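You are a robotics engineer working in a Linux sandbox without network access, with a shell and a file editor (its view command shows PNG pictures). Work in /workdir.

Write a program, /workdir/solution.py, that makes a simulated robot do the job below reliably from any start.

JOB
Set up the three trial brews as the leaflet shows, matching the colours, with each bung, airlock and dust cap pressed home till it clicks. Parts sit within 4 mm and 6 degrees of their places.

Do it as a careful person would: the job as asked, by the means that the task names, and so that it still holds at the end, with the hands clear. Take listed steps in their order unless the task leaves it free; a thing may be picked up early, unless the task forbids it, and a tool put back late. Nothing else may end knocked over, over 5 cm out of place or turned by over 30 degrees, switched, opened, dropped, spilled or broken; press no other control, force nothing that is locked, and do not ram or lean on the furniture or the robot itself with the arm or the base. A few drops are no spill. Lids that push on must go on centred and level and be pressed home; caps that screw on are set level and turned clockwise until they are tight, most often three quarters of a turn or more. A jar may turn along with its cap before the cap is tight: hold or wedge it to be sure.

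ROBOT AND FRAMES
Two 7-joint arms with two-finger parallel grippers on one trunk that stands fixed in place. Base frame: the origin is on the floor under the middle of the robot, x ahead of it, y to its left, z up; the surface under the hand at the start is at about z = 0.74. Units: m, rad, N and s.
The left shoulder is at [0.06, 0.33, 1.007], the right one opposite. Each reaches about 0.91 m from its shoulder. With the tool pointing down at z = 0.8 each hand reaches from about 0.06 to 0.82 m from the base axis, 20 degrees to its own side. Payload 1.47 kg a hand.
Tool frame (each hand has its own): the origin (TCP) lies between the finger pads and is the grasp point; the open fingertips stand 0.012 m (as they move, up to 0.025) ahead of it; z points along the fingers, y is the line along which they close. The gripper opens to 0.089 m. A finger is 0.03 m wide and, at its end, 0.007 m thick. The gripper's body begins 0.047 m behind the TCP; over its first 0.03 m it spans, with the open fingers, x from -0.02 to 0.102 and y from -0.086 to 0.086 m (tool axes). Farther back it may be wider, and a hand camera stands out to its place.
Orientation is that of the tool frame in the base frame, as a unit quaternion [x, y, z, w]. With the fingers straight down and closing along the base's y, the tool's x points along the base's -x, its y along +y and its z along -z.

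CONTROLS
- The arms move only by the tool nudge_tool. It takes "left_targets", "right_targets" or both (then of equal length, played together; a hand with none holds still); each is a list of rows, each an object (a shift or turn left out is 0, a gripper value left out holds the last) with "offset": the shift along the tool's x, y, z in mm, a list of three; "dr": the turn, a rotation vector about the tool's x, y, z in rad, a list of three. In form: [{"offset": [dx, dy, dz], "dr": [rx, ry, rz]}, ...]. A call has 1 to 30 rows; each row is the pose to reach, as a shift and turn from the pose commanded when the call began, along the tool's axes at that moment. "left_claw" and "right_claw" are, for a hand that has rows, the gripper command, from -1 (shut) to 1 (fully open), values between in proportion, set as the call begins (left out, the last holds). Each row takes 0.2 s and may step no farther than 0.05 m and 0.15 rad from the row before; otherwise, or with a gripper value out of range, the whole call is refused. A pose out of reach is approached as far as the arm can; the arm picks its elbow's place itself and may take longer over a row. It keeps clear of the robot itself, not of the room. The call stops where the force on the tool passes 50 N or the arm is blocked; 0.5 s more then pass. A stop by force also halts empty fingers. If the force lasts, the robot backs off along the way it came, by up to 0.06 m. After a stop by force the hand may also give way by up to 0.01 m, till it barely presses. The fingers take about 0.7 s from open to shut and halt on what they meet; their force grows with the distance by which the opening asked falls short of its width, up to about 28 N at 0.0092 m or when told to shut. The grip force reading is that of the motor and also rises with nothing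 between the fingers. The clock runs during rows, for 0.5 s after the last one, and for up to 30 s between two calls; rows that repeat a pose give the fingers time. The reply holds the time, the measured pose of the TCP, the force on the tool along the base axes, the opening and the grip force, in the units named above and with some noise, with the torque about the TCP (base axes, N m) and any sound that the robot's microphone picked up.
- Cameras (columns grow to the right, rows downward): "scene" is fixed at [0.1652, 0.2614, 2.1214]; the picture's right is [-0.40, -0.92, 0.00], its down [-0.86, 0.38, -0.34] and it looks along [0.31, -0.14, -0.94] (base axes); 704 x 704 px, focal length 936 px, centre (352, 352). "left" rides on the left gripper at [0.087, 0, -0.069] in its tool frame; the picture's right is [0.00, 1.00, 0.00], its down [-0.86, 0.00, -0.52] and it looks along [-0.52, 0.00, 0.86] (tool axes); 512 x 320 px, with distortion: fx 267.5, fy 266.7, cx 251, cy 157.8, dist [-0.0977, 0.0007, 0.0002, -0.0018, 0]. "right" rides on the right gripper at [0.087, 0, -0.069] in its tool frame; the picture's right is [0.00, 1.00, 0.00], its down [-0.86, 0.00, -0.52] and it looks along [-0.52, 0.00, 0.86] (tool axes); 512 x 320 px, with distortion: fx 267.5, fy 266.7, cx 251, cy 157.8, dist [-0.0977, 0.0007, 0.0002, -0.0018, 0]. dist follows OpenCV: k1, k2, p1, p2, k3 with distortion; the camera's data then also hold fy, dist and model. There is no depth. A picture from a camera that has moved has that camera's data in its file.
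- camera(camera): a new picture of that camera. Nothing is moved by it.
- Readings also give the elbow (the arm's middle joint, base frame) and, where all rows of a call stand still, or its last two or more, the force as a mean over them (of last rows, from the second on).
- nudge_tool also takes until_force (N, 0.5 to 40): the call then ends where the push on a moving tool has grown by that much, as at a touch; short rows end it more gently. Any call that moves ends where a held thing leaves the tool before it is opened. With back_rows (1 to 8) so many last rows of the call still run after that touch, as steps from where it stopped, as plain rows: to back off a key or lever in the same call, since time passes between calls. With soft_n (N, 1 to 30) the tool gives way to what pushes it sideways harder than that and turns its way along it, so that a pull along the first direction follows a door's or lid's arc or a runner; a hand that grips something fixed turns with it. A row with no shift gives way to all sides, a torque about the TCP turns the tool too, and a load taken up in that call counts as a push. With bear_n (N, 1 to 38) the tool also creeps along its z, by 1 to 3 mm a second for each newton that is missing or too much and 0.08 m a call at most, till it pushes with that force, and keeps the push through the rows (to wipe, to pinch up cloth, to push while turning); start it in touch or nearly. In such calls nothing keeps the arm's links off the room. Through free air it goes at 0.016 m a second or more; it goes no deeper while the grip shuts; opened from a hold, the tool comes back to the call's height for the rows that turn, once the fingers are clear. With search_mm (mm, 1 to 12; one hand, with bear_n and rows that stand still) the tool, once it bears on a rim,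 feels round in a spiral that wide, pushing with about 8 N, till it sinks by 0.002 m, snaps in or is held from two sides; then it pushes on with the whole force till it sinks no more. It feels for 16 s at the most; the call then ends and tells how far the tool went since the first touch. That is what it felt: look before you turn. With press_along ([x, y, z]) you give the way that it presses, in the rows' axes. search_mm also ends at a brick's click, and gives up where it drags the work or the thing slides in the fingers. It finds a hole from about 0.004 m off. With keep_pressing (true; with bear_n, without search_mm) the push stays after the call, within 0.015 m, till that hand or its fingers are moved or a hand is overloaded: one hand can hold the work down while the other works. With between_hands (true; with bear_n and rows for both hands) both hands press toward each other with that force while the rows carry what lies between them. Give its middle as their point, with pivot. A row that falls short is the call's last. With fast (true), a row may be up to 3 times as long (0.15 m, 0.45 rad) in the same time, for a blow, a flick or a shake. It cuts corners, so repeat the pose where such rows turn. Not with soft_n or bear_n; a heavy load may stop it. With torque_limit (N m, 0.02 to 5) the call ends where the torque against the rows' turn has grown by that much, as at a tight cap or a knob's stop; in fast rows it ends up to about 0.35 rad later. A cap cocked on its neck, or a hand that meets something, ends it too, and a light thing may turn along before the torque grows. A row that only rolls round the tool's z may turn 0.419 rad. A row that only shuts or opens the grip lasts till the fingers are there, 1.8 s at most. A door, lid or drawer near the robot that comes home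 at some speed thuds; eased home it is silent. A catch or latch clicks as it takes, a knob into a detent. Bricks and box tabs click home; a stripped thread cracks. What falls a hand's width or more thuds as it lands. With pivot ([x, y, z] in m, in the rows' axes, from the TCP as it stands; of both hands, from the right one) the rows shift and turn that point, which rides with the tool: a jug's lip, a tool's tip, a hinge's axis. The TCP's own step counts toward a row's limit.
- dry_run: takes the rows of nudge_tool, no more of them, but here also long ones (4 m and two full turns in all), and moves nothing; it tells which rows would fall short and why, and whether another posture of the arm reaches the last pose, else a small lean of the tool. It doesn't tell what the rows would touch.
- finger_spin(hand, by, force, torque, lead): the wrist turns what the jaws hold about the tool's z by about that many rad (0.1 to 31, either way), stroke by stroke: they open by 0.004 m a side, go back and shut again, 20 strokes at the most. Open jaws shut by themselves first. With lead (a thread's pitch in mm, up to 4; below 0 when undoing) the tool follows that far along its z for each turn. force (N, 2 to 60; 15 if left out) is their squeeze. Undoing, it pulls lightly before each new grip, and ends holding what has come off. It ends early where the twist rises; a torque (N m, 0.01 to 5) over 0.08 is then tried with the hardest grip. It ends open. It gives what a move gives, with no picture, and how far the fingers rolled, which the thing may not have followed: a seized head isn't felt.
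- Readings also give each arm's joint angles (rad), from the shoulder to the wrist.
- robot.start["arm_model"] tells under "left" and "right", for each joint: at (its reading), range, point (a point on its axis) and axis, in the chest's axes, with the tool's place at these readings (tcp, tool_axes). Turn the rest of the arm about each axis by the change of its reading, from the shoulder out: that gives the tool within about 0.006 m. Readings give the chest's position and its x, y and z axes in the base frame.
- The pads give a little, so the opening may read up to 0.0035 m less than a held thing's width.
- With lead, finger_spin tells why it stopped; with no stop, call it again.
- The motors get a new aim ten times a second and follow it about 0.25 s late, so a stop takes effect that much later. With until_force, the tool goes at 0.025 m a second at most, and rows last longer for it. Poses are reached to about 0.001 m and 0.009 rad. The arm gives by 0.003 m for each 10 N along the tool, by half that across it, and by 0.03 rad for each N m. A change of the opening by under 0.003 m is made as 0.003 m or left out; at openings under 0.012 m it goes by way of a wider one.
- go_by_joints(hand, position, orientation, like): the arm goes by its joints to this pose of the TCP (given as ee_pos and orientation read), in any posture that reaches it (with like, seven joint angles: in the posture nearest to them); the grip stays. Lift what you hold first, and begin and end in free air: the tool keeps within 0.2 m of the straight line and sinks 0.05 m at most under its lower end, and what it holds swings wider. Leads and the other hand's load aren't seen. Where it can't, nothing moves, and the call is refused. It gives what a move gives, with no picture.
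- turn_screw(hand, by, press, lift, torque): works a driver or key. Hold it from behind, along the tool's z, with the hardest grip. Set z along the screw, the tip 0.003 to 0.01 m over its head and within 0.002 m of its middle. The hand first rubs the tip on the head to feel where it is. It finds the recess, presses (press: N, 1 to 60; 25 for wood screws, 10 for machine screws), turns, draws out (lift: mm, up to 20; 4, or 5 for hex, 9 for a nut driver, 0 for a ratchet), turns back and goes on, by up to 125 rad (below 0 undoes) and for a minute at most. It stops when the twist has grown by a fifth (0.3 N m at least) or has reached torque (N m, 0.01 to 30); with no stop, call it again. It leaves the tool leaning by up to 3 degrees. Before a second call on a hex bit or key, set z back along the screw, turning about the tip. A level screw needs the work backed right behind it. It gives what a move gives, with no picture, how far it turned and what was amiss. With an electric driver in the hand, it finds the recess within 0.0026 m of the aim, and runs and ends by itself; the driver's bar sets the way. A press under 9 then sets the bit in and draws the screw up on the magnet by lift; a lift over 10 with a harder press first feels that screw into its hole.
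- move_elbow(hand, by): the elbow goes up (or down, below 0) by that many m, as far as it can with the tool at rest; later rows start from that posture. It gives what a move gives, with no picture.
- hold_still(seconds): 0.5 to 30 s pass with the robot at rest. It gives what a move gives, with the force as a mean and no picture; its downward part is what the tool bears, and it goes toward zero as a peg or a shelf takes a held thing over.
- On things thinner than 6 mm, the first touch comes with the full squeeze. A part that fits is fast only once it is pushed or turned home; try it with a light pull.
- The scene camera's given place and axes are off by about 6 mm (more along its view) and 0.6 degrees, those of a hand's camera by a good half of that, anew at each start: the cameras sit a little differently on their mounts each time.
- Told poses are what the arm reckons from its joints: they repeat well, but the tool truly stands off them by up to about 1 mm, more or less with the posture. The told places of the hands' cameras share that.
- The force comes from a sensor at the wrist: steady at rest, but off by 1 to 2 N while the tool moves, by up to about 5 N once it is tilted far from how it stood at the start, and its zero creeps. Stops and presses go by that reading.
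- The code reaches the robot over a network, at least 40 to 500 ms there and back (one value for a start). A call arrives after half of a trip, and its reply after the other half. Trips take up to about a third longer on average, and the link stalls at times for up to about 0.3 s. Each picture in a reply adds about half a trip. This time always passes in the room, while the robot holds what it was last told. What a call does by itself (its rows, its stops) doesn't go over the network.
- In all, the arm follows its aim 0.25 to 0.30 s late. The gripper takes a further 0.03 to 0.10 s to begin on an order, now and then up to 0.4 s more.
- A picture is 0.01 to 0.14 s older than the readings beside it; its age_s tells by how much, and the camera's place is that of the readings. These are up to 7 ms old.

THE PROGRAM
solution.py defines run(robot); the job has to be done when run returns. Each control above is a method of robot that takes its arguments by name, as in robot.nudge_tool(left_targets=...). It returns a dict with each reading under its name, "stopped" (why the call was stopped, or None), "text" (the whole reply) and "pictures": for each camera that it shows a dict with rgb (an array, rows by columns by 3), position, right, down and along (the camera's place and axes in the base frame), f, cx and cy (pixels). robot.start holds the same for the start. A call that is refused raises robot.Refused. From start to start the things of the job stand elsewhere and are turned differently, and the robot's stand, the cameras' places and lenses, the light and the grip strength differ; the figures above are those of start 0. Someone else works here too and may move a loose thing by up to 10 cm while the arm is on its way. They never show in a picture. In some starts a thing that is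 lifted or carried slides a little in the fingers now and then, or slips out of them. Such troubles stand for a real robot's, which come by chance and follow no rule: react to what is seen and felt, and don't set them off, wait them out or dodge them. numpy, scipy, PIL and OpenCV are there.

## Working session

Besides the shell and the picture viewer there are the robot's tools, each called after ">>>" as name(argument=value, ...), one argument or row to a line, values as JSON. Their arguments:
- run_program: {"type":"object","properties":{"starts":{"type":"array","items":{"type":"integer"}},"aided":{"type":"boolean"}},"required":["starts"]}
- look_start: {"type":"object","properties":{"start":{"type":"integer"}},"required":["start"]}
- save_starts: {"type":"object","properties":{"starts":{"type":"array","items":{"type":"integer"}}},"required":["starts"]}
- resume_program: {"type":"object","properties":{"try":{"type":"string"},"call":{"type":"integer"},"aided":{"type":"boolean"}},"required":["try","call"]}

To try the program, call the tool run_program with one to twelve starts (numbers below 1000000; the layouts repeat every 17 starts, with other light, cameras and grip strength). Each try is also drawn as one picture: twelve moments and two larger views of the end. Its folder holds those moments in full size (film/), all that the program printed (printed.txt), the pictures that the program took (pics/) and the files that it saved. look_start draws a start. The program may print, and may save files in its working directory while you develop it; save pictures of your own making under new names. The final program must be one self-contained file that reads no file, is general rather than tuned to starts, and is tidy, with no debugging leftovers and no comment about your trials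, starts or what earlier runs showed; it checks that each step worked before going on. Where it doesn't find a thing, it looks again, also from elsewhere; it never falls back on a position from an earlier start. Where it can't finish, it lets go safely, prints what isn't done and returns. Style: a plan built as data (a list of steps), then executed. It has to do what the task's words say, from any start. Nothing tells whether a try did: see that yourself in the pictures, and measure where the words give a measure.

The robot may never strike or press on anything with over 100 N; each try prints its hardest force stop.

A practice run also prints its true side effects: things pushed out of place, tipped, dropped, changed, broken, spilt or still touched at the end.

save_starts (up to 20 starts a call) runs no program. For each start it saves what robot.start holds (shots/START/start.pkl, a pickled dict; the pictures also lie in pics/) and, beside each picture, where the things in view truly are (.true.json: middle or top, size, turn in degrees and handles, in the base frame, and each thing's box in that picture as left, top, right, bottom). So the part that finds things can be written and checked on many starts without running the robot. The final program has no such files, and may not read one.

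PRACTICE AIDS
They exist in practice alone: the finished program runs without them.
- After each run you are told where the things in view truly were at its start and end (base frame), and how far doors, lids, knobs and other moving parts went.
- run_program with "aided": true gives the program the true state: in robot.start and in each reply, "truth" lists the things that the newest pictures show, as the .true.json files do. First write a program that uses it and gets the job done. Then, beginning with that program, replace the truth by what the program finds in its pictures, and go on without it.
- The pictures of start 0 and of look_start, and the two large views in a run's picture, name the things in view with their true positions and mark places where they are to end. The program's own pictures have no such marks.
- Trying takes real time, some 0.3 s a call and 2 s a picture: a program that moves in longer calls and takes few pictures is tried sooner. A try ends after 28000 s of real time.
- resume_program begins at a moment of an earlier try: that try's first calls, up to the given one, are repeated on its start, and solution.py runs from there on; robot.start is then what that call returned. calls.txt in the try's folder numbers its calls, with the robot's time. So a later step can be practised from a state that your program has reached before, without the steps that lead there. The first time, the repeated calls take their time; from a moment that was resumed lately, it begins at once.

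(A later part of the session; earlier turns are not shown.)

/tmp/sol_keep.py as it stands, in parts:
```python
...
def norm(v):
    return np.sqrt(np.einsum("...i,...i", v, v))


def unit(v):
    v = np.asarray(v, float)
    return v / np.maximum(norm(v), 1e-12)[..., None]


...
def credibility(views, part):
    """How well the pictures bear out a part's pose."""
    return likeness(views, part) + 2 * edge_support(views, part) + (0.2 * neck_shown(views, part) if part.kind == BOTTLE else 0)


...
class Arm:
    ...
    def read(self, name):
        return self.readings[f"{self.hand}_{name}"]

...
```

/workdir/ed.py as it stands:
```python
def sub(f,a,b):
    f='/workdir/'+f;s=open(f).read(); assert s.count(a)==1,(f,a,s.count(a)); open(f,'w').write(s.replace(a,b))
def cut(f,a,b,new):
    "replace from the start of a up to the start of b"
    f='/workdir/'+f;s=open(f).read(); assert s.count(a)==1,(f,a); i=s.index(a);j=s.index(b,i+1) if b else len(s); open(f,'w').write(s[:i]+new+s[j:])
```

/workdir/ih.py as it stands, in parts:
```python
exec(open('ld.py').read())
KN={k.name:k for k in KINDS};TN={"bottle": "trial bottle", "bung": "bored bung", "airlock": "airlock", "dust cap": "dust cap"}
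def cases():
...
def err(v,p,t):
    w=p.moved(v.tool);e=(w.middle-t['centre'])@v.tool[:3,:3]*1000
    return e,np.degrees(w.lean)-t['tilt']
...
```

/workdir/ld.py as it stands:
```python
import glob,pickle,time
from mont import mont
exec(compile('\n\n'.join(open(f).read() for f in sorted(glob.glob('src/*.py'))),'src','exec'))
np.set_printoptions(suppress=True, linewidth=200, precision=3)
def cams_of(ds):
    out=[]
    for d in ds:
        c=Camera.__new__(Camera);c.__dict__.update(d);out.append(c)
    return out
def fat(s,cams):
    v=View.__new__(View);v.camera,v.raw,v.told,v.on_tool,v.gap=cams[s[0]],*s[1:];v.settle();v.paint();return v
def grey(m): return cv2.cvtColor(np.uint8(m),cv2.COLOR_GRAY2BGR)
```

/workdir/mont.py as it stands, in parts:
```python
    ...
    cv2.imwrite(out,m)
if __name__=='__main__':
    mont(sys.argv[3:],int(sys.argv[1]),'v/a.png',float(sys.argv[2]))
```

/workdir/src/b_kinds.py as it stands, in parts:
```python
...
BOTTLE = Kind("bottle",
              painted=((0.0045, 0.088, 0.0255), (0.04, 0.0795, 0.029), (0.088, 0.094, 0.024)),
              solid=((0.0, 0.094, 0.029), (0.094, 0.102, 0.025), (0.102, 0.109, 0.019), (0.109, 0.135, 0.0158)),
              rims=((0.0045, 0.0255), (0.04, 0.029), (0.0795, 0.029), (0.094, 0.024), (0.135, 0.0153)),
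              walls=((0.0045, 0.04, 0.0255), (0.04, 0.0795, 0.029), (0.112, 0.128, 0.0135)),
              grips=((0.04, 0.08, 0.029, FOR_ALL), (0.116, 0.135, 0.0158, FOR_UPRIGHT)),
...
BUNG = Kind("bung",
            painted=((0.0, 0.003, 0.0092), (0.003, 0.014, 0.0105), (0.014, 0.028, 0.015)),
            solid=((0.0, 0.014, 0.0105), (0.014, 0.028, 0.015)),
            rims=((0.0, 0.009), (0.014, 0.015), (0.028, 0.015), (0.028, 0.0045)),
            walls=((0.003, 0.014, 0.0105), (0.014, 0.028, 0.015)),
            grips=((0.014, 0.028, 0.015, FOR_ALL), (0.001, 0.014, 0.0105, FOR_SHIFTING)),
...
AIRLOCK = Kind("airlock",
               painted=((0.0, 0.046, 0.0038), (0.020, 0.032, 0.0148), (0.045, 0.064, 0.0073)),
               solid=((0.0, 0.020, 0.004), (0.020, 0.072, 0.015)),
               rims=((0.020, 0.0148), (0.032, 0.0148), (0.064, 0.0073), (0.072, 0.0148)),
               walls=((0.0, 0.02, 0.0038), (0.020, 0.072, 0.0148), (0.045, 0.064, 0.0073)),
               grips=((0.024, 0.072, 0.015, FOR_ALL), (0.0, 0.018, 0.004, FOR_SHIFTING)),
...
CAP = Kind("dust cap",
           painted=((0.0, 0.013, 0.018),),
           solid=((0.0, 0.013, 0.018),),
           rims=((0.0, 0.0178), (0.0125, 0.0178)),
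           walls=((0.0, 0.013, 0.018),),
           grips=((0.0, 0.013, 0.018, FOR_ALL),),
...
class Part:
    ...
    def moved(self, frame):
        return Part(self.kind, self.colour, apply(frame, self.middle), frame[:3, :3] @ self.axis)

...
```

```bash
cd /workdir && cat > e.py <<'EOF'
from ed import *
f='src/b_kinds.py'
sub(f,'''              painted=((0.0045, 0.088, 0.0255), (0.04, 0.0795, 0.029), (0.088, 0.094, 0.024)),''','''              painted=((0.0045, 0.088, 0.0258), (0.04, 0.0798, 0.029), (0.088, 0.094, 0.024)),''')
sub(f,'''rims=((0.0045, 0.0255), (0.04, 0.029), (0.0795, 0.029), (0.094, 0.024), (0.135, 0.0153)),
              walls=((0.0045, 0.04, 0.0255), (0.04, 0.0795, 0.029), (0.112, 0.128, 0.0135)),''','''rims=((0.004, 0.0245), (0.04, 0.029), (0.0798, 0.029), (0.094, 0.024), (0.135, 0.0155)),
              walls=((0.0045, 0.04, 0.026), (0.04, 0.0798, 0.0288), (0.112, 0.128, 0.0142)),''')
sub(f,'''painted=((0.0, 0.003, 0.0092), (0.003, 0.014, 0.0105), (0.014, 0.028, 0.015)),''','''painted=((0.0, 0.003, 0.009), (0.003, 0.014, 0.0101), (0.014, 0.028, 0.015)),''')
sub(f,'''(0.028, 0.015), (0.028, 0.0045)),
            walls=((0.003, 0.014, 0.0105), ''','''(0.028, 0.015), (0.0278, 0.0042)),
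            walls=((0.003, 0.014, 0.01), ''')
sub(f,'''painted=((0.0, 0.046, 0.0038), (0.020, 0.032, 0.0148), (0.045, 0.064, 0.0073)),''','''painted=((0.0, 0.046, 0.0037), (0.0203, 0.0305, 0.0146), (0.045, 0.0632, 0.0076)),''')
sub(f,'''rims=((0.020, 0.0148), (0.032, 0.0148), (0.064, 0.0073), (0.072, 0.0148)),
               walls=((0.0, 0.02, 0.0038), (0.020, 0.072, 0.0148), (0.045, 0.064, 0.0073)),''','''rims=((0.0, 0.0032), (0.0203, 0.0146), (0.0305, 0.0146), (0.0632, 0.0076), (0.072, 0.0148)),
               walls=((0.0, 0.02, 0.0037), (0.020, 0.072, 0.0148), (0.045, 0.0632, 0.0077)),''')
EOF
python3 e.py
cat > q4.py <<'EOF'
exec(open('ih.py').read())
import sys
def evaluate(kind,f,K=None,show=False,data={}):
    if kind not in data:
        data[kind]=[c for c in cases() if c[3].kind.name==kind]
        for c in data[kind]: c[2].maps={c[3].shade:c[2].maps[c[3].shade],'glass':c[2].maps['glass']}
    out=[];last=None
    for d,n,v,a,b,t in data[kind]:
        p=mine if last is not None and np.allclose(last.middle,a.middle) else a
        p=replace(p,kind=K or p.kind);mine=f(v,p);last=b
        if t:
            e,tl=err(v,mine,t);s=unit(mine.middle-v.camera.on_tool[:3,3]);out.append((e@s,e@np.cross((0,1,0),s),e[1],abs(tl),credibility([v],mine.moved(v.tool))))
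            if show and (norm(e)>4 or abs(tl)>3.5): print('  ',d,n,mine,err(v,p,t)[0].round(1),round(err(v,p,t)[1]),'->',e.round(1),round(tl))
    out=np.array(out)
    print(kind,len(out),'med',np.median(out,0).round(2),'rms',np.sqrt((out**2).mean(0))[:4].round(2),'bad',(norm(out[:,:3])>4).sum(),(out[:,3]>3.5).sum(),'mincred',out[:,4].min().round(2),flush=True)
if __name__=='__main__' and len(sys.argv)>1:
    for k in sys.argv[1:]:
        if k=='dust cap':
            for rims in (CAP.rims,((0.0,0.0178),(0.013,0.017)),((0.0,0.0178),(0.013,0.0173)),((0.0,0.0178),(0.013,0.017),(0.012,0.018))):
                print(rims);evaluate(k,fit_in_hand,replace(CAP,rims=rims))
        else: evaluate(k,fit_in_hand,show=True)
EOF
export OMP_NUM_THREADS=1 OPENBLAS_NUM_THREADS=1
python3 q4.py "dust cap" > /tmp/a1 2>&1 & python3 q4.py airlock bung bottle > /tmp/a2 2>&1; wait; cat /tmp/a1 /tmp/a2
```

```text
((0.0, 0.0178), (0.0125, 0.0178))
dust cap 106 med [-0.23 -0.59  0.23  2.39  1.78] rms [3.05 1.15 0.99 4.26] bad 17 27 mincred 1.04
((0.0, 0.0178), (0.013, 0.017))
dust cap 106 med [-0.29 -0.55  0.23  0.41  1.78] rms [1.76 1.07 0.99 2.56] bad 4 16 mincred 1.03
((0.0, 0.0178), (0.013, 0.0173))
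dust cap 106 med [-0.16 -0.59  0.14  1.    1.8 ] rms [1.69 1.07 0.97 2.92] bad 7 13 mincred 0.93
((0.0, 0.0178), (0.013, 0.017), (0.012, 0.018))
dust cap 106 med [-0.16 -0.55  0.12  0.32  1.72] rms [1.25 0.97 0.98 0.83] bad 0 1 mincred 0.92
   019_start8 430 yellow airlock [-0.7  3.8 -1.5] 0 -> [-0.3  3.9 -1.3] 0
   019_start8 465 yellow airlock [-4.4  2.3  0.4] 3 -> [-4.4  2.5  0.4] 0
   019_start8 503 yellow airlock [-4.   2.2  0.3] 0 -> [-4.1  2.2  0.3] 0
   020_start12 394 yellow airlock [ 2.7  0.9 -3.6] 0 -> [ 2.8  1.4 -3.7] 1
airlock 121 med [ 0.07 -0.52  0.72  0.65  1.33] rms [1.51 1.13 1.22 0.88] bad 4 0 mincred 0.75
   019_start11 266 yellow bung [-5.4  1.1 -0.1] -3 -> [-4.   0.9  1.7] -3
   020_start12 263 red bung [-5.6  2.5 -0.2] -2 -> [-3.3  2.5  2.8] -2
   020_start13 296 blue bung [-4.8  1.4  7. ] -2 -> [-7.8  1.4  4. ] 1
   020_start9 193 red bung [-5.5 -0.9  7. ] -2 -> [-8.7 -1.   3.8] 2
bung 111 med [ 0.43 -0.3   0.47  1.11  1.24] rms [1.84 0.91 1.12 1.46] bad 4 0 mincred 0.67
   019_start11 101 red bottle [ 0.1 -0.5 -1.5] -1 -> [ 1.3 -0.3 -7.3] 3
   019_start11 137 red bottle [ 2.2  0.1 -6.8] -2 -> [ 1.6  0.2 -7.2] -1
   019_start11 141 red bottle [ 0.4 -0.  -6.8] -1 -> [ 0.4 -0.  -6.7] -1
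   019_start7 137 yellow bottle [ 2.2 -0.3 -5.4] 0 -> [ 2.1 -0.2 -4.9] 1
   019_start7 142 yellow bottle [ 2.2  0.  -4.7] 1 -> [ 2.2  0.1 -4.7] 1
   020_start9 67 red bottle [ 0.4  0.9 -0.2] 0 -> [-8.4  0.9  1. ] 4
bottle 105 med [-0.44 -0.47  0.47  0.36  1.24] rms [1.69 1.16 0.86 0.69] bad 6 1 mincred 0.82
```

```bash
cd /workdir && wc -l src/*.py && cat build.py && ls
```

```text
   118 src/a_geom.py
   229 src/b_kinds.py
    86 src/c_kin.py
   202 src/d_view.py
   190 src/e_fit.py
   172 src/f_find.py
   130 src/g_parts.py
   200 src/h_arm.py
   125 src/i_scene.py
   183 src/j_plan.py
   442 src/k_job.py
  2077 total
import glob,sys
s='\n\n'.join(open(f).read().strip('\n')+'\n' for f in sorted(glob.glob('src/*.py')))
if 'dev' in sys.argv: s+=open('dev_tail.py').read().replace('exec(DEV_TRACES)',open('dev_traces.py').read())
open('solution.py','w').write(s);compile(s,'solution.py','exec');print(len(s.split('\n')),'lines')
build.py
cal.pkl
data.py
dev_tail.py
dev_traces.py
dump.py
e.py
ed.py
exp1.py
exp2.py
exp3_tail.py
exp_lib.py
fing.py
fits.pkl
gtb.pkl
ih.py
inhand.py
ld.py
model10.py
mont.py
o0.txt
o1.txt
pics
probe.py
pts.pkl
pv.py
px.pkl
q.py
q2.py
q3.py
q4.py
replay.py
runs
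s3.pkl
shots
sm.py
solution.py
src
start0
t.py
t2.py
t3.py
tplan.py
tscene.py
v
```

```bash
cd /workdir && cat src/a_geom.py src/b_kinds.py src/c_kin.py
```

```text
import contextlib
import copy
import itertools
from dataclasses import dataclass, replace
from functools import lru_cache

import cv2
import numpy as np
from scipy import ndimage
from scipy.sparse.csgraph import dijkstra
from scipy.spatial import cKDTree
from scipy.spatial.distance import cdist
from scipy.spatial.transform import Rotation


class Trouble(Exception):
    """Something didn't work out; the step is tried again."""


class NoWay(Trouble):
    """A move can't be made; nothing has happened."""


# ----------------------------------------------------------------------------------------------
# Geometry
# ----------------------------------------------------------------------------------------------
UP = np.array([0.0, 0.0, 1.0])


def norm(v):
    return np.sqrt(np.einsum("...i,...i", v, v))


def unit(v):
    v = np.asarray(v, float)
    return v / np.maximum(norm(v), 1e-12)[..., None]


def turn(vector):
    """The matrix of a rotation vector."""
    return Rotation.from_rotvec(vector).as_matrix()


def turn_of(matrix):
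    """The rotation vector of a matrix."""
    return Rotation.from_matrix(matrix).as_rotvec()


def angle_between(a, b):
    return np.arccos(np.clip(np.sum(unit(a) * unit(b), -1), -1, 1))


def heading(azimuth):
    azimuth = np.asarray(azimuth, float)
    return np.stack([np.cos(azimuth), np.sin(azimuth), np.zeros_like(azimuth)], -1)


def pose(rotation=np.eye(3), position=(0, 0, 0)):
    rotation, position = np.asarray(rotation, float), np.asarray(position, float)
    out = np.zeros(np.broadcast_shapes(rotation.shape[:-2], position.shape[:-1]) + (4, 4))
    out[..., :3, :3], out[..., :3, 3], out[..., 3, 3] = rotation, position, 1
    return out


def level(spots, height=0.0):
    """The poses of things at (x, y, yaw)."""
    spots = np.asarray(spots, float)
    return pose(turn(spots[..., 2:] * UP), spots * (1, 1, 0) + height * UP)


def shifted(frame, by):
    return pose(frame[..., :3, :3], frame[..., :3, 3] + by)


def apply(frame, points):
    """Points given in a frame (or in each of many frames), in the frame's parent."""
    if np.ndim(points) == 1:
        return frame[..., :3, :3] @ points + frame[..., :3, 3]
    return points @ np.swapaxes(frame[..., :3, :3], -1, -2) + frame[..., None, :3, 3]


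def blend(start, end, share):
    """The pose part of the way along the straight line from one pose to another."""
    swing = turn_of(start[:3, :3].T @ end[:3, :3])
    return pose(start[:3, :3] @ turn(swing * share), start[:3, 3] + share * (end[:3, 3] - start[:3, 3]))


def grid(*ranges):
    """All combinations of the values in some ranges, as rows."""
    return np.stack(np.meshgrid(*ranges, indexing="ij"), -1).reshape(-1, len(ranges))


def circle(count):
    return np.arange(count) * 2 * np.pi / count


def ramp(values, zero, one):
    return np.clip((values - zero) / (one - zero), 0, 1)


def frame_along(axis):
    """A rotation whose z is the axis; its x is level."""
    axis = unit(axis)
    side = np.cross(UP, axis) if abs(axis[2]) < 0.9999 else np.cross([0.0, 1.0, 0.0], axis)
    side = unit(side)
    return np.stack([side, np.cross(axis, side), axis], -1)


def leaning(azimuth, lean, side=1):
    """Tool axes that point down but lean towards an azimuth, with the jaws closing level.

    The camera is on the upper side for side 1 and on the lower side for side -1."""
    azimuth, lean, side = np.broadcast_arrays(azimuth, lean, side)
    z = heading(azimuth) * np.sin(lean)[..., None] - UP * np.cos(lean)[..., None]
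    y = -heading(azimuth + np.pi / 2) * side[..., None]
    return np.stack([np.cross(y, z), y, z], -1)


# ----------------------------------------------------------------------------------------------
# The things of the job. Round parts are stacks of cylinders (from, to, radius) above their foot.
# ----------------------------------------------------------------------------------------------
COLOURS = ("red", "yellow", "blue")
HANDS = ("left", "right")
TABLE, BOARD_TOP, WELL_FLOOR, HOLDER_TOP = 0.74, 0.75, 0.754, 0.78
WELLS = np.array([[-0.09, 0, 0], [0, 0, 0], [0.09, 0, 0]])          # on the holder's top
DOT_OFFSET = np.array([0.033, -0.0363, 0])                          # from a well to its coloured dot


@dataclass(frozen=True)
class Kind:
    name: str
    painted: tuple          # what shows in colour
    solid: tuple            # the outer shape
    rims: tuple = ()        # circles (height, radius) that show as edges
    walls: tuple = ()       # cylinders whose sides show as edges
    grips: tuple = ()       # cylinders that the jaws may close on, each with its use
    rests: tuple = ()       # the leans at which it can be put down
    sinks: float = 0.0      # how deep its foot goes into what is below
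    liquid: bool = False

    @property
    def height(self):
        return self.solid[-1][1]

    @property
    def radius(self):
        return max(radius for _, _, radius in self.solid)

    @property
    def size(self):
        """The radius of a ball round it."""
        return np.hypot(self.height / 2, self.radius)


FOR_ALL, FOR_UPRIGHT, FOR_SHIFTING = range(3)                       # the uses of a grip

BOTTLE = Kind("bottle",
              painted=((0.0045, 0.088, 0.0258), (0.04, 0.0798, 0.029), (0.088, 0.094, 0.024)),
              solid=((0.0, 0.094, 0.029), (0.094, 0.102, 0.025), (0.102, 0.109, 0.019), (0.109, 0.135, 0.0158)),
              rims=((0.004, 0.0245), (0.04, 0.029), (0.0798, 0.029), (0.094, 0.024), (0.135, 0.0155)),
              walls=((0.0045, 0.04, 0.026), (0.04, 0.0798, 0.0288), (0.112, 0.128, 0.0142)),
              grips=((0.04, 0.08, 0.029, FOR_ALL), (0.116, 0.135, 0.0158, FOR_UPRIGHT)),
              rests=(0, np.pi / 2), sinks=HOLDER_TOP - WELL_FLOOR, liquid=True)
BUNG = Kind("bung",
            painted=((0.0, 0.003, 0.009), (0.003, 0.014, 0.0101), (0.014, 0.028, 0.015)),
            solid=((0.0, 0.014, 0.0105), (0.014, 0.028, 0.015)),
            rims=((0.0, 0.009), (0.014, 0.015), (0.028, 0.015), (0.0278, 0.0042)),
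            walls=((0.003, 0.014, 0.01), (0.014, 0.028, 0.015)),
            grips=((0.014, 0.028, 0.015, FOR_ALL), (0.001, 0.014, 0.0105, FOR_SHIFTING)),
            rests=(0, np.pi / 2), sinks=0.014)
AIRLOCK = Kind("airlock",
               painted=((0.0, 0.046, 0.0037), (0.0203, 0.0305, 0.0146), (0.045, 0.0632, 0.0076)),
               solid=((0.0, 0.020, 0.004), (0.020, 0.072, 0.015)),
               rims=((0.0, 0.0032), (0.0203, 0.0146), (0.0305, 0.0146), (0.0632, 0.0076), (0.072, 0.0148)),
               walls=((0.0, 0.02, 0.0037), (0.020, 0.072, 0.0148), (0.045, 0.0632, 0.0077)),
               grips=((0.024, 0.072, 0.015, FOR_ALL), (0.0, 0.018, 0.004, FOR_SHIFTING)),
               rests=(np.pi / 2,), sinks=0.02)
CAP = Kind("dust cap",
           painted=((0.0, 0.013, 0.018),),
           solid=((0.0, 0.013, 0.018),),
           rims=((0.0, 0.0178), (0.0125, 0.0178)),
           walls=((0.0, 0.013, 0.018),),
           grips=((0.0, 0.013, 0.018, FOR_ALL),),
           rests=(0, np.pi / 2), sinks=0.007)
DOT = Kind("dot", painted=((0.0, 0.0004, 0.0083),), solid=((0.0, 0.0004, 0.0083),))
KINDS = (BOTTLE, BUNG, AIRLOCK, CAP)


def stacked(lower, upper):
    """The shape of one part seated on another."""
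    rise = lower.height - upper.sinks

    def joined(name):
        return getattr(lower, name) + tuple((*(end + rise for end in ends), radius)
                                            for *ends, radius in getattr(upper, name))
    return Kind("brew", joined("painted"), joined("solid"), joined("rims"), joined("walls"), liquid=True)


IN_WELL = replace(BOTTLE, name="brew", painted=((BOTTLE.sinks, *BOTTLE.painted[0][1:]),) + BOTTLE.painted[1:],
                  rims=BOTTLE.rims[1:], walls=BOTTLE.walls[1:])
BREW_WITH = dict(zip(KINDS, itertools.accumulate((IN_WELL,) + KINDS[1:], stacked)))
BELOW = dict(zip(KINDS, (Kind("holder", (), ((0.0, 0.04, 0.06),)), *BREW_WITH.values())))


def distance_to(cylinders, along, across):
    """How far points lie outside a stack of cylinders (below 0: inside)."""
    nearest = np.inf
    for low, high, radius in cylinders:
        beyond, beside = np.abs(along - (low + high) / 2) - (high - low) / 2, across - radius
        outside = np.hypot(np.maximum(beyond, 0), np.maximum(beside, 0))
        nearest = np.minimum(nearest, outside + np.minimum(np.maximum(beyond, beside), 0))
    return nearest


@dataclass(eq=False)
class Part:
    kind: Kind
    colour: str
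    middle: np.ndarray
    axis: np.ndarray        # from the foot to the top

    @classmethod
    def standing(cls, kind, colour, foot, axis=UP):
        return cls(kind, colour, foot + axis * kind.height / 2, axis)

    @property
    def foot(self):
        return self.middle - self.axis * self.kind.height / 2

    @property
    def top(self):
        return self.middle + self.axis * self.kind.height / 2

    @property
    def frame(self):
        return pose(frame_along(self.axis), self.foot)

    @property
    def lean(self):
        return angle_between(self.axis, UP)

    @property
    def lowest(self):
        return min(self.foot[2] + end * self.axis[2] - radius * np.sin(self.lean)
                   for *ends, radius in self.kind.solid for end in ends)

    @property
    def highest(self):
        return max(self.foot[2] + end * self.axis[2] + radius * np.sin(self.lean)
                   for *ends, radius in self.kind.solid for end in ends)

    @property
    def shade(self):
        """The name of the colour map in which it shows."""
        return f"{self.colour} {self.kind.name}" if self.kind.liquid else self.colour

    def moved(self, frame):
        return Part(self.kind, self.colour, apply(frame, self.middle), frame[:3, :3] @ self.axis)

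    def balls(self):
        """Balls along its axis that roughly fill it."""
        steps = [(height, radius) for low, high, radius in self.kind.solid
                 for height in np.linspace(low, high, 2 + int((high - low) / radius))]
        heights, radii = np.array(steps).T
        return self.foot + heights[:, None] * self.axis, radii

    def hull(self):
        """Points round its sides."""
        middles, radii = self.balls()
        return (middles + radii[:, None] * (heading(circle(3)) @ self.frame[:3, :3].T)[np.arange(len(radii)) % 3])

    def bounds(self):
        ends = np.array([self.foot, self.top])
        return ends.min(0) - self.kind.radius, ends.max(0) + self.kind.radius

    def distance(self, points):
        along = (points - self.foot) @ self.axis
        return distance_to(self.kind.solid, along, norm(points - self.foot - along[..., None] * self.axis))

    def __str__(self):
        return f"{self.colour} {self.kind.name}"


@dataclass(eq=False)
class Box:
    frame: np.ndarray       # at its middle
    half: np.ndarray

    @classmethod
    def between(cls, low, high, frame=np.eye(4)):
        low, high = np.array(low, float), np.array(high, float)
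        return cls(frame @ pose(position=(low + high) / 2), (high - low) / 2)

    def bounds(self):
        reach = np.abs(self.frame[:3, :3]) @ self.half
        return self.frame[:3, 3] - reach, self.frame[:3, 3] + reach

    def distance(self, points):
        beyond = np.abs((points - self.frame[:3, 3]) @ self.frame[:3, :3]) - self.half
        return norm(np.maximum(beyond, 0)) + np.minimum(beyond.max(-1), 0)


@dataclass(eq=False)
class Balls:
    middles: np.ndarray
    radii: np.ndarray

    def bounds(self):
        return (self.middles - self.radii[:, None]).min(0), (self.middles + self.radii[:, None]).max(0)

    def distance(self, points):
        return (cdist(points, self.middles) - self.radii).min(1)


@dataclass(eq=False)
class Holder:
    frame: np.ndarray       # at the middle of its top
    colours: tuple          # of its wells

    def well(self, colour):
        """The middle of a well's mouth."""
        return apply(self.frame, WELLS[self.colours.index(colour)])

    def dot(self, colour):
        return Part(DOT, colour, self.well(colour) + self.frame[:3, :3] @ DOT_OFFSET, UP)

    def content(self, shape, colour):
        return Part.standing(shape, colour, self.well(colour) - BOTTLE.sinks * UP)

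    def box(self):
        return Box.between((-0.14, -0.05, TABLE - HOLDER_TOP), (0.14, 0.05, 0), self.frame)


def clearance(things, points, radii=0.0, enough=0.06):
    """For each row of balls: how far they all stay from the things, up to a distance that is enough."""
    flat, radii = points.reshape(-1, 3), np.broadcast_to(radii, points.shape[:-1]).ravel()
    least, reach = np.full(len(flat), enough), radii + enough
    below, above = (flat - reach[:, None]).T.copy(), (flat + reach[:, None]).T.copy()
    for thing in things:
        low, high = thing.bounds()
        near = np.flatnonzero((below[2] < high[2]) & (below[1] < high[1]) & (above[1] > low[1])
                              & (below[0] < high[0]) & (above[0] > low[0]))
        if len(near):
            least[near] = np.minimum(least[near], thing.distance(flat[near]) - radii[near])
    return least.reshape(points.shape[:-1]).min(-1)


# ----------------------------------------------------------------------------------------------
# Arm kinematics
# ----------------------------------------------------------------------------------------------
class Kinematics:
    """Forward and inverse kinematics of one arm, for many postures at once."""

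    MARGIN = 0.2                                                    # kept from the joint limits
    PULL = np.array([0.0, 0.0, 1.0, 0.0, 0.12, 0.0, 0.03])          # how much each joint prefers 0

    def __init__(self, model, chest):
        self.at = np.array(model["at"])
        self.low, self.high = np.array(model["range"]).T + [[self.MARGIN], [-self.MARGIN]]
        self.points = apply(chest, np.array(model["point"]))
        self.axes = unit(np.array(model["axis"]) @ chest[:3, :3].T)
        axes = Rotation.from_matrix(np.array(model["tool_axes"]).T).as_matrix()
        self.tool = chest @ pose(axes, model["tcp"])
        self.shoulder = self.points[0]
        self.cross = np.array([np.cross(np.eye(3), axis) for axis in self.axes])
        low, high = self.low.copy(), self.high.copy()
        low[[0, 2, 6]], high[[0, 2, 6]] = (-2.0, -0.7, 0), (2.0, 0.7, 0)
        postures = np.random.default_rng(0).uniform(low, high, (40000, 7))
        tools, points, _ = self.forward(postures)
        useful = (points[:, 3, 2] > self.shoulder[2]) & (tools[:, 0, 3] > 0.1) & (tools[:, 2, 2] < 0.4)
        self.seeds, self.seed_tools = postures[useful], tools[useful]
        self.seed_tree = cKDTree(self._key(self.seed_tools))

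    @staticmethod
    def _key(tools):
        return np.hstack([tools[:, :3, 3] - 0.2 * tools[:, :3, 2], 0.2 * tools[:, :3, 2]])

    def forward(self, postures):
        """Tool poses, and a point on each joint's axis with that axis."""
        change = np.atleast_2d(postures) - self.at
        count = len(change)
        rotation, shift = np.tile(np.eye(3), (count, 1, 1)), np.zeros((count, 3))
        points, axes = np.empty((count, 7, 3)), np.empty((count, 7, 3))
        sines, versines = np.sin(change)[..., None, None], 1 - np.cos(change)[..., None, None]
        for j, cross in enumerate(self.cross):
            points[:, j], axes[:, j] = rotation @ self.points[j] + shift, rotation @ self.axes[j]
            rotation = rotation @ (np.eye(3) + sines[:, j] * cross + versines[:, j] * (cross @ cross))
            shift = points[:, j] - rotation @ self.points[j]
        return pose(rotation, shift) @ self.tool, points, axes

    def follow(self, goals, postures, rounds=14, pull=0.0):
        """Postures near the given ones that reach the goals, and whether they do."""
        postures = np.array(postures, float)
        for left in range(rounds, -1, -1):
            tools, points, axes = self.forward(postures)
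            swing = Rotation.from_matrix(goals[:, :3, :3] @ np.swapaxes(tools[:, :3, :3], 1, 2)).as_rotvec()
            miss = np.hstack([goals[:, :3, 3] - tools[:, :3, 3], 0.25 * swing])
            if not left:
                return postures, norm(miss) < 0.001
            levers = np.cross(axes, tools[:, None, :3, 3] - points)
            jacobian = np.concatenate([levers, 0.25 * axes], 2)
            pressed = np.maximum(postures - self.high + 0.2, 0) + np.minimum(postures - self.low - 0.2, 0)
            wish = -(pull * self.PULL * postures + pressed) * (left > 4)
            miss = miss - np.einsum("nji,nj->ni", jacobian, wish)
            gram = np.swapaxes(jacobian, 1, 2) @ jacobian + 2e-4 * np.eye(6)
            step = wish + (jacobian @ np.linalg.solve(gram, miss[..., None]))[..., 0]
            step *= np.minimum(1, 0.6 / np.maximum(np.abs(step).max(1, keepdims=True), 1e-9))
            postures = np.clip(postures + step, self.low, self.high)

    def strain(self, postures):
        """How awkward postures are: twisted, near a limit, stretched or with a straight wrist."""
        _, points, axes = self.forward(postures)
        room = np.minimum(postures - self.low, self.high - postures)
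        stretch = norm(points[:, 4] - self.shoulder)
        straight = np.abs(np.sum(axes[:, 4] * axes[:, 6], 1))
        return (0.5 * (self.PULL * postures ** 2).sum(1) + 2 * np.maximum(0.4 - room, 0).sum(1)
                + 30 * np.maximum(stretch - 0.605, 0) + 15 * np.maximum(straight - 0.95, 0)
                + 10 * np.maximum(self.shoulder[2] + 0.03 - points[:, 3, 2], 0))

    def solve(self, goals, tries=3):
        """For each goal: the least awkward posture and its strain, infinite if there is none."""
        _, nearest = self.seed_tree.query(self._key(goals), tries)
        nearest, many = nearest.ravel(), np.repeat(goals, tries, 0)
        seeds, tools = self.seeds[nearest], self.seed_tools[nearest]
        sense = np.sign(self.axes[6] @ self.tool[:3, 2])
        seeds[:, 6] = sense * np.arctan2(np.sum(many[:, :3, 0] * tools[:, :3, 1], 1),
                                         np.sum(many[:, :3, 0] * tools[:, :3, 0], 1))
        postures, reached = self.follow(many, seeds, pull=0.7)
        strain = np.where(reached, self.strain(postures), np.inf).reshape(-1, tries)
        rows, best = np.arange(len(goals)), strain.argmin(1)
        return postures.reshape(-1, tries, 7)[rows, best], strain[rows, best]
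```

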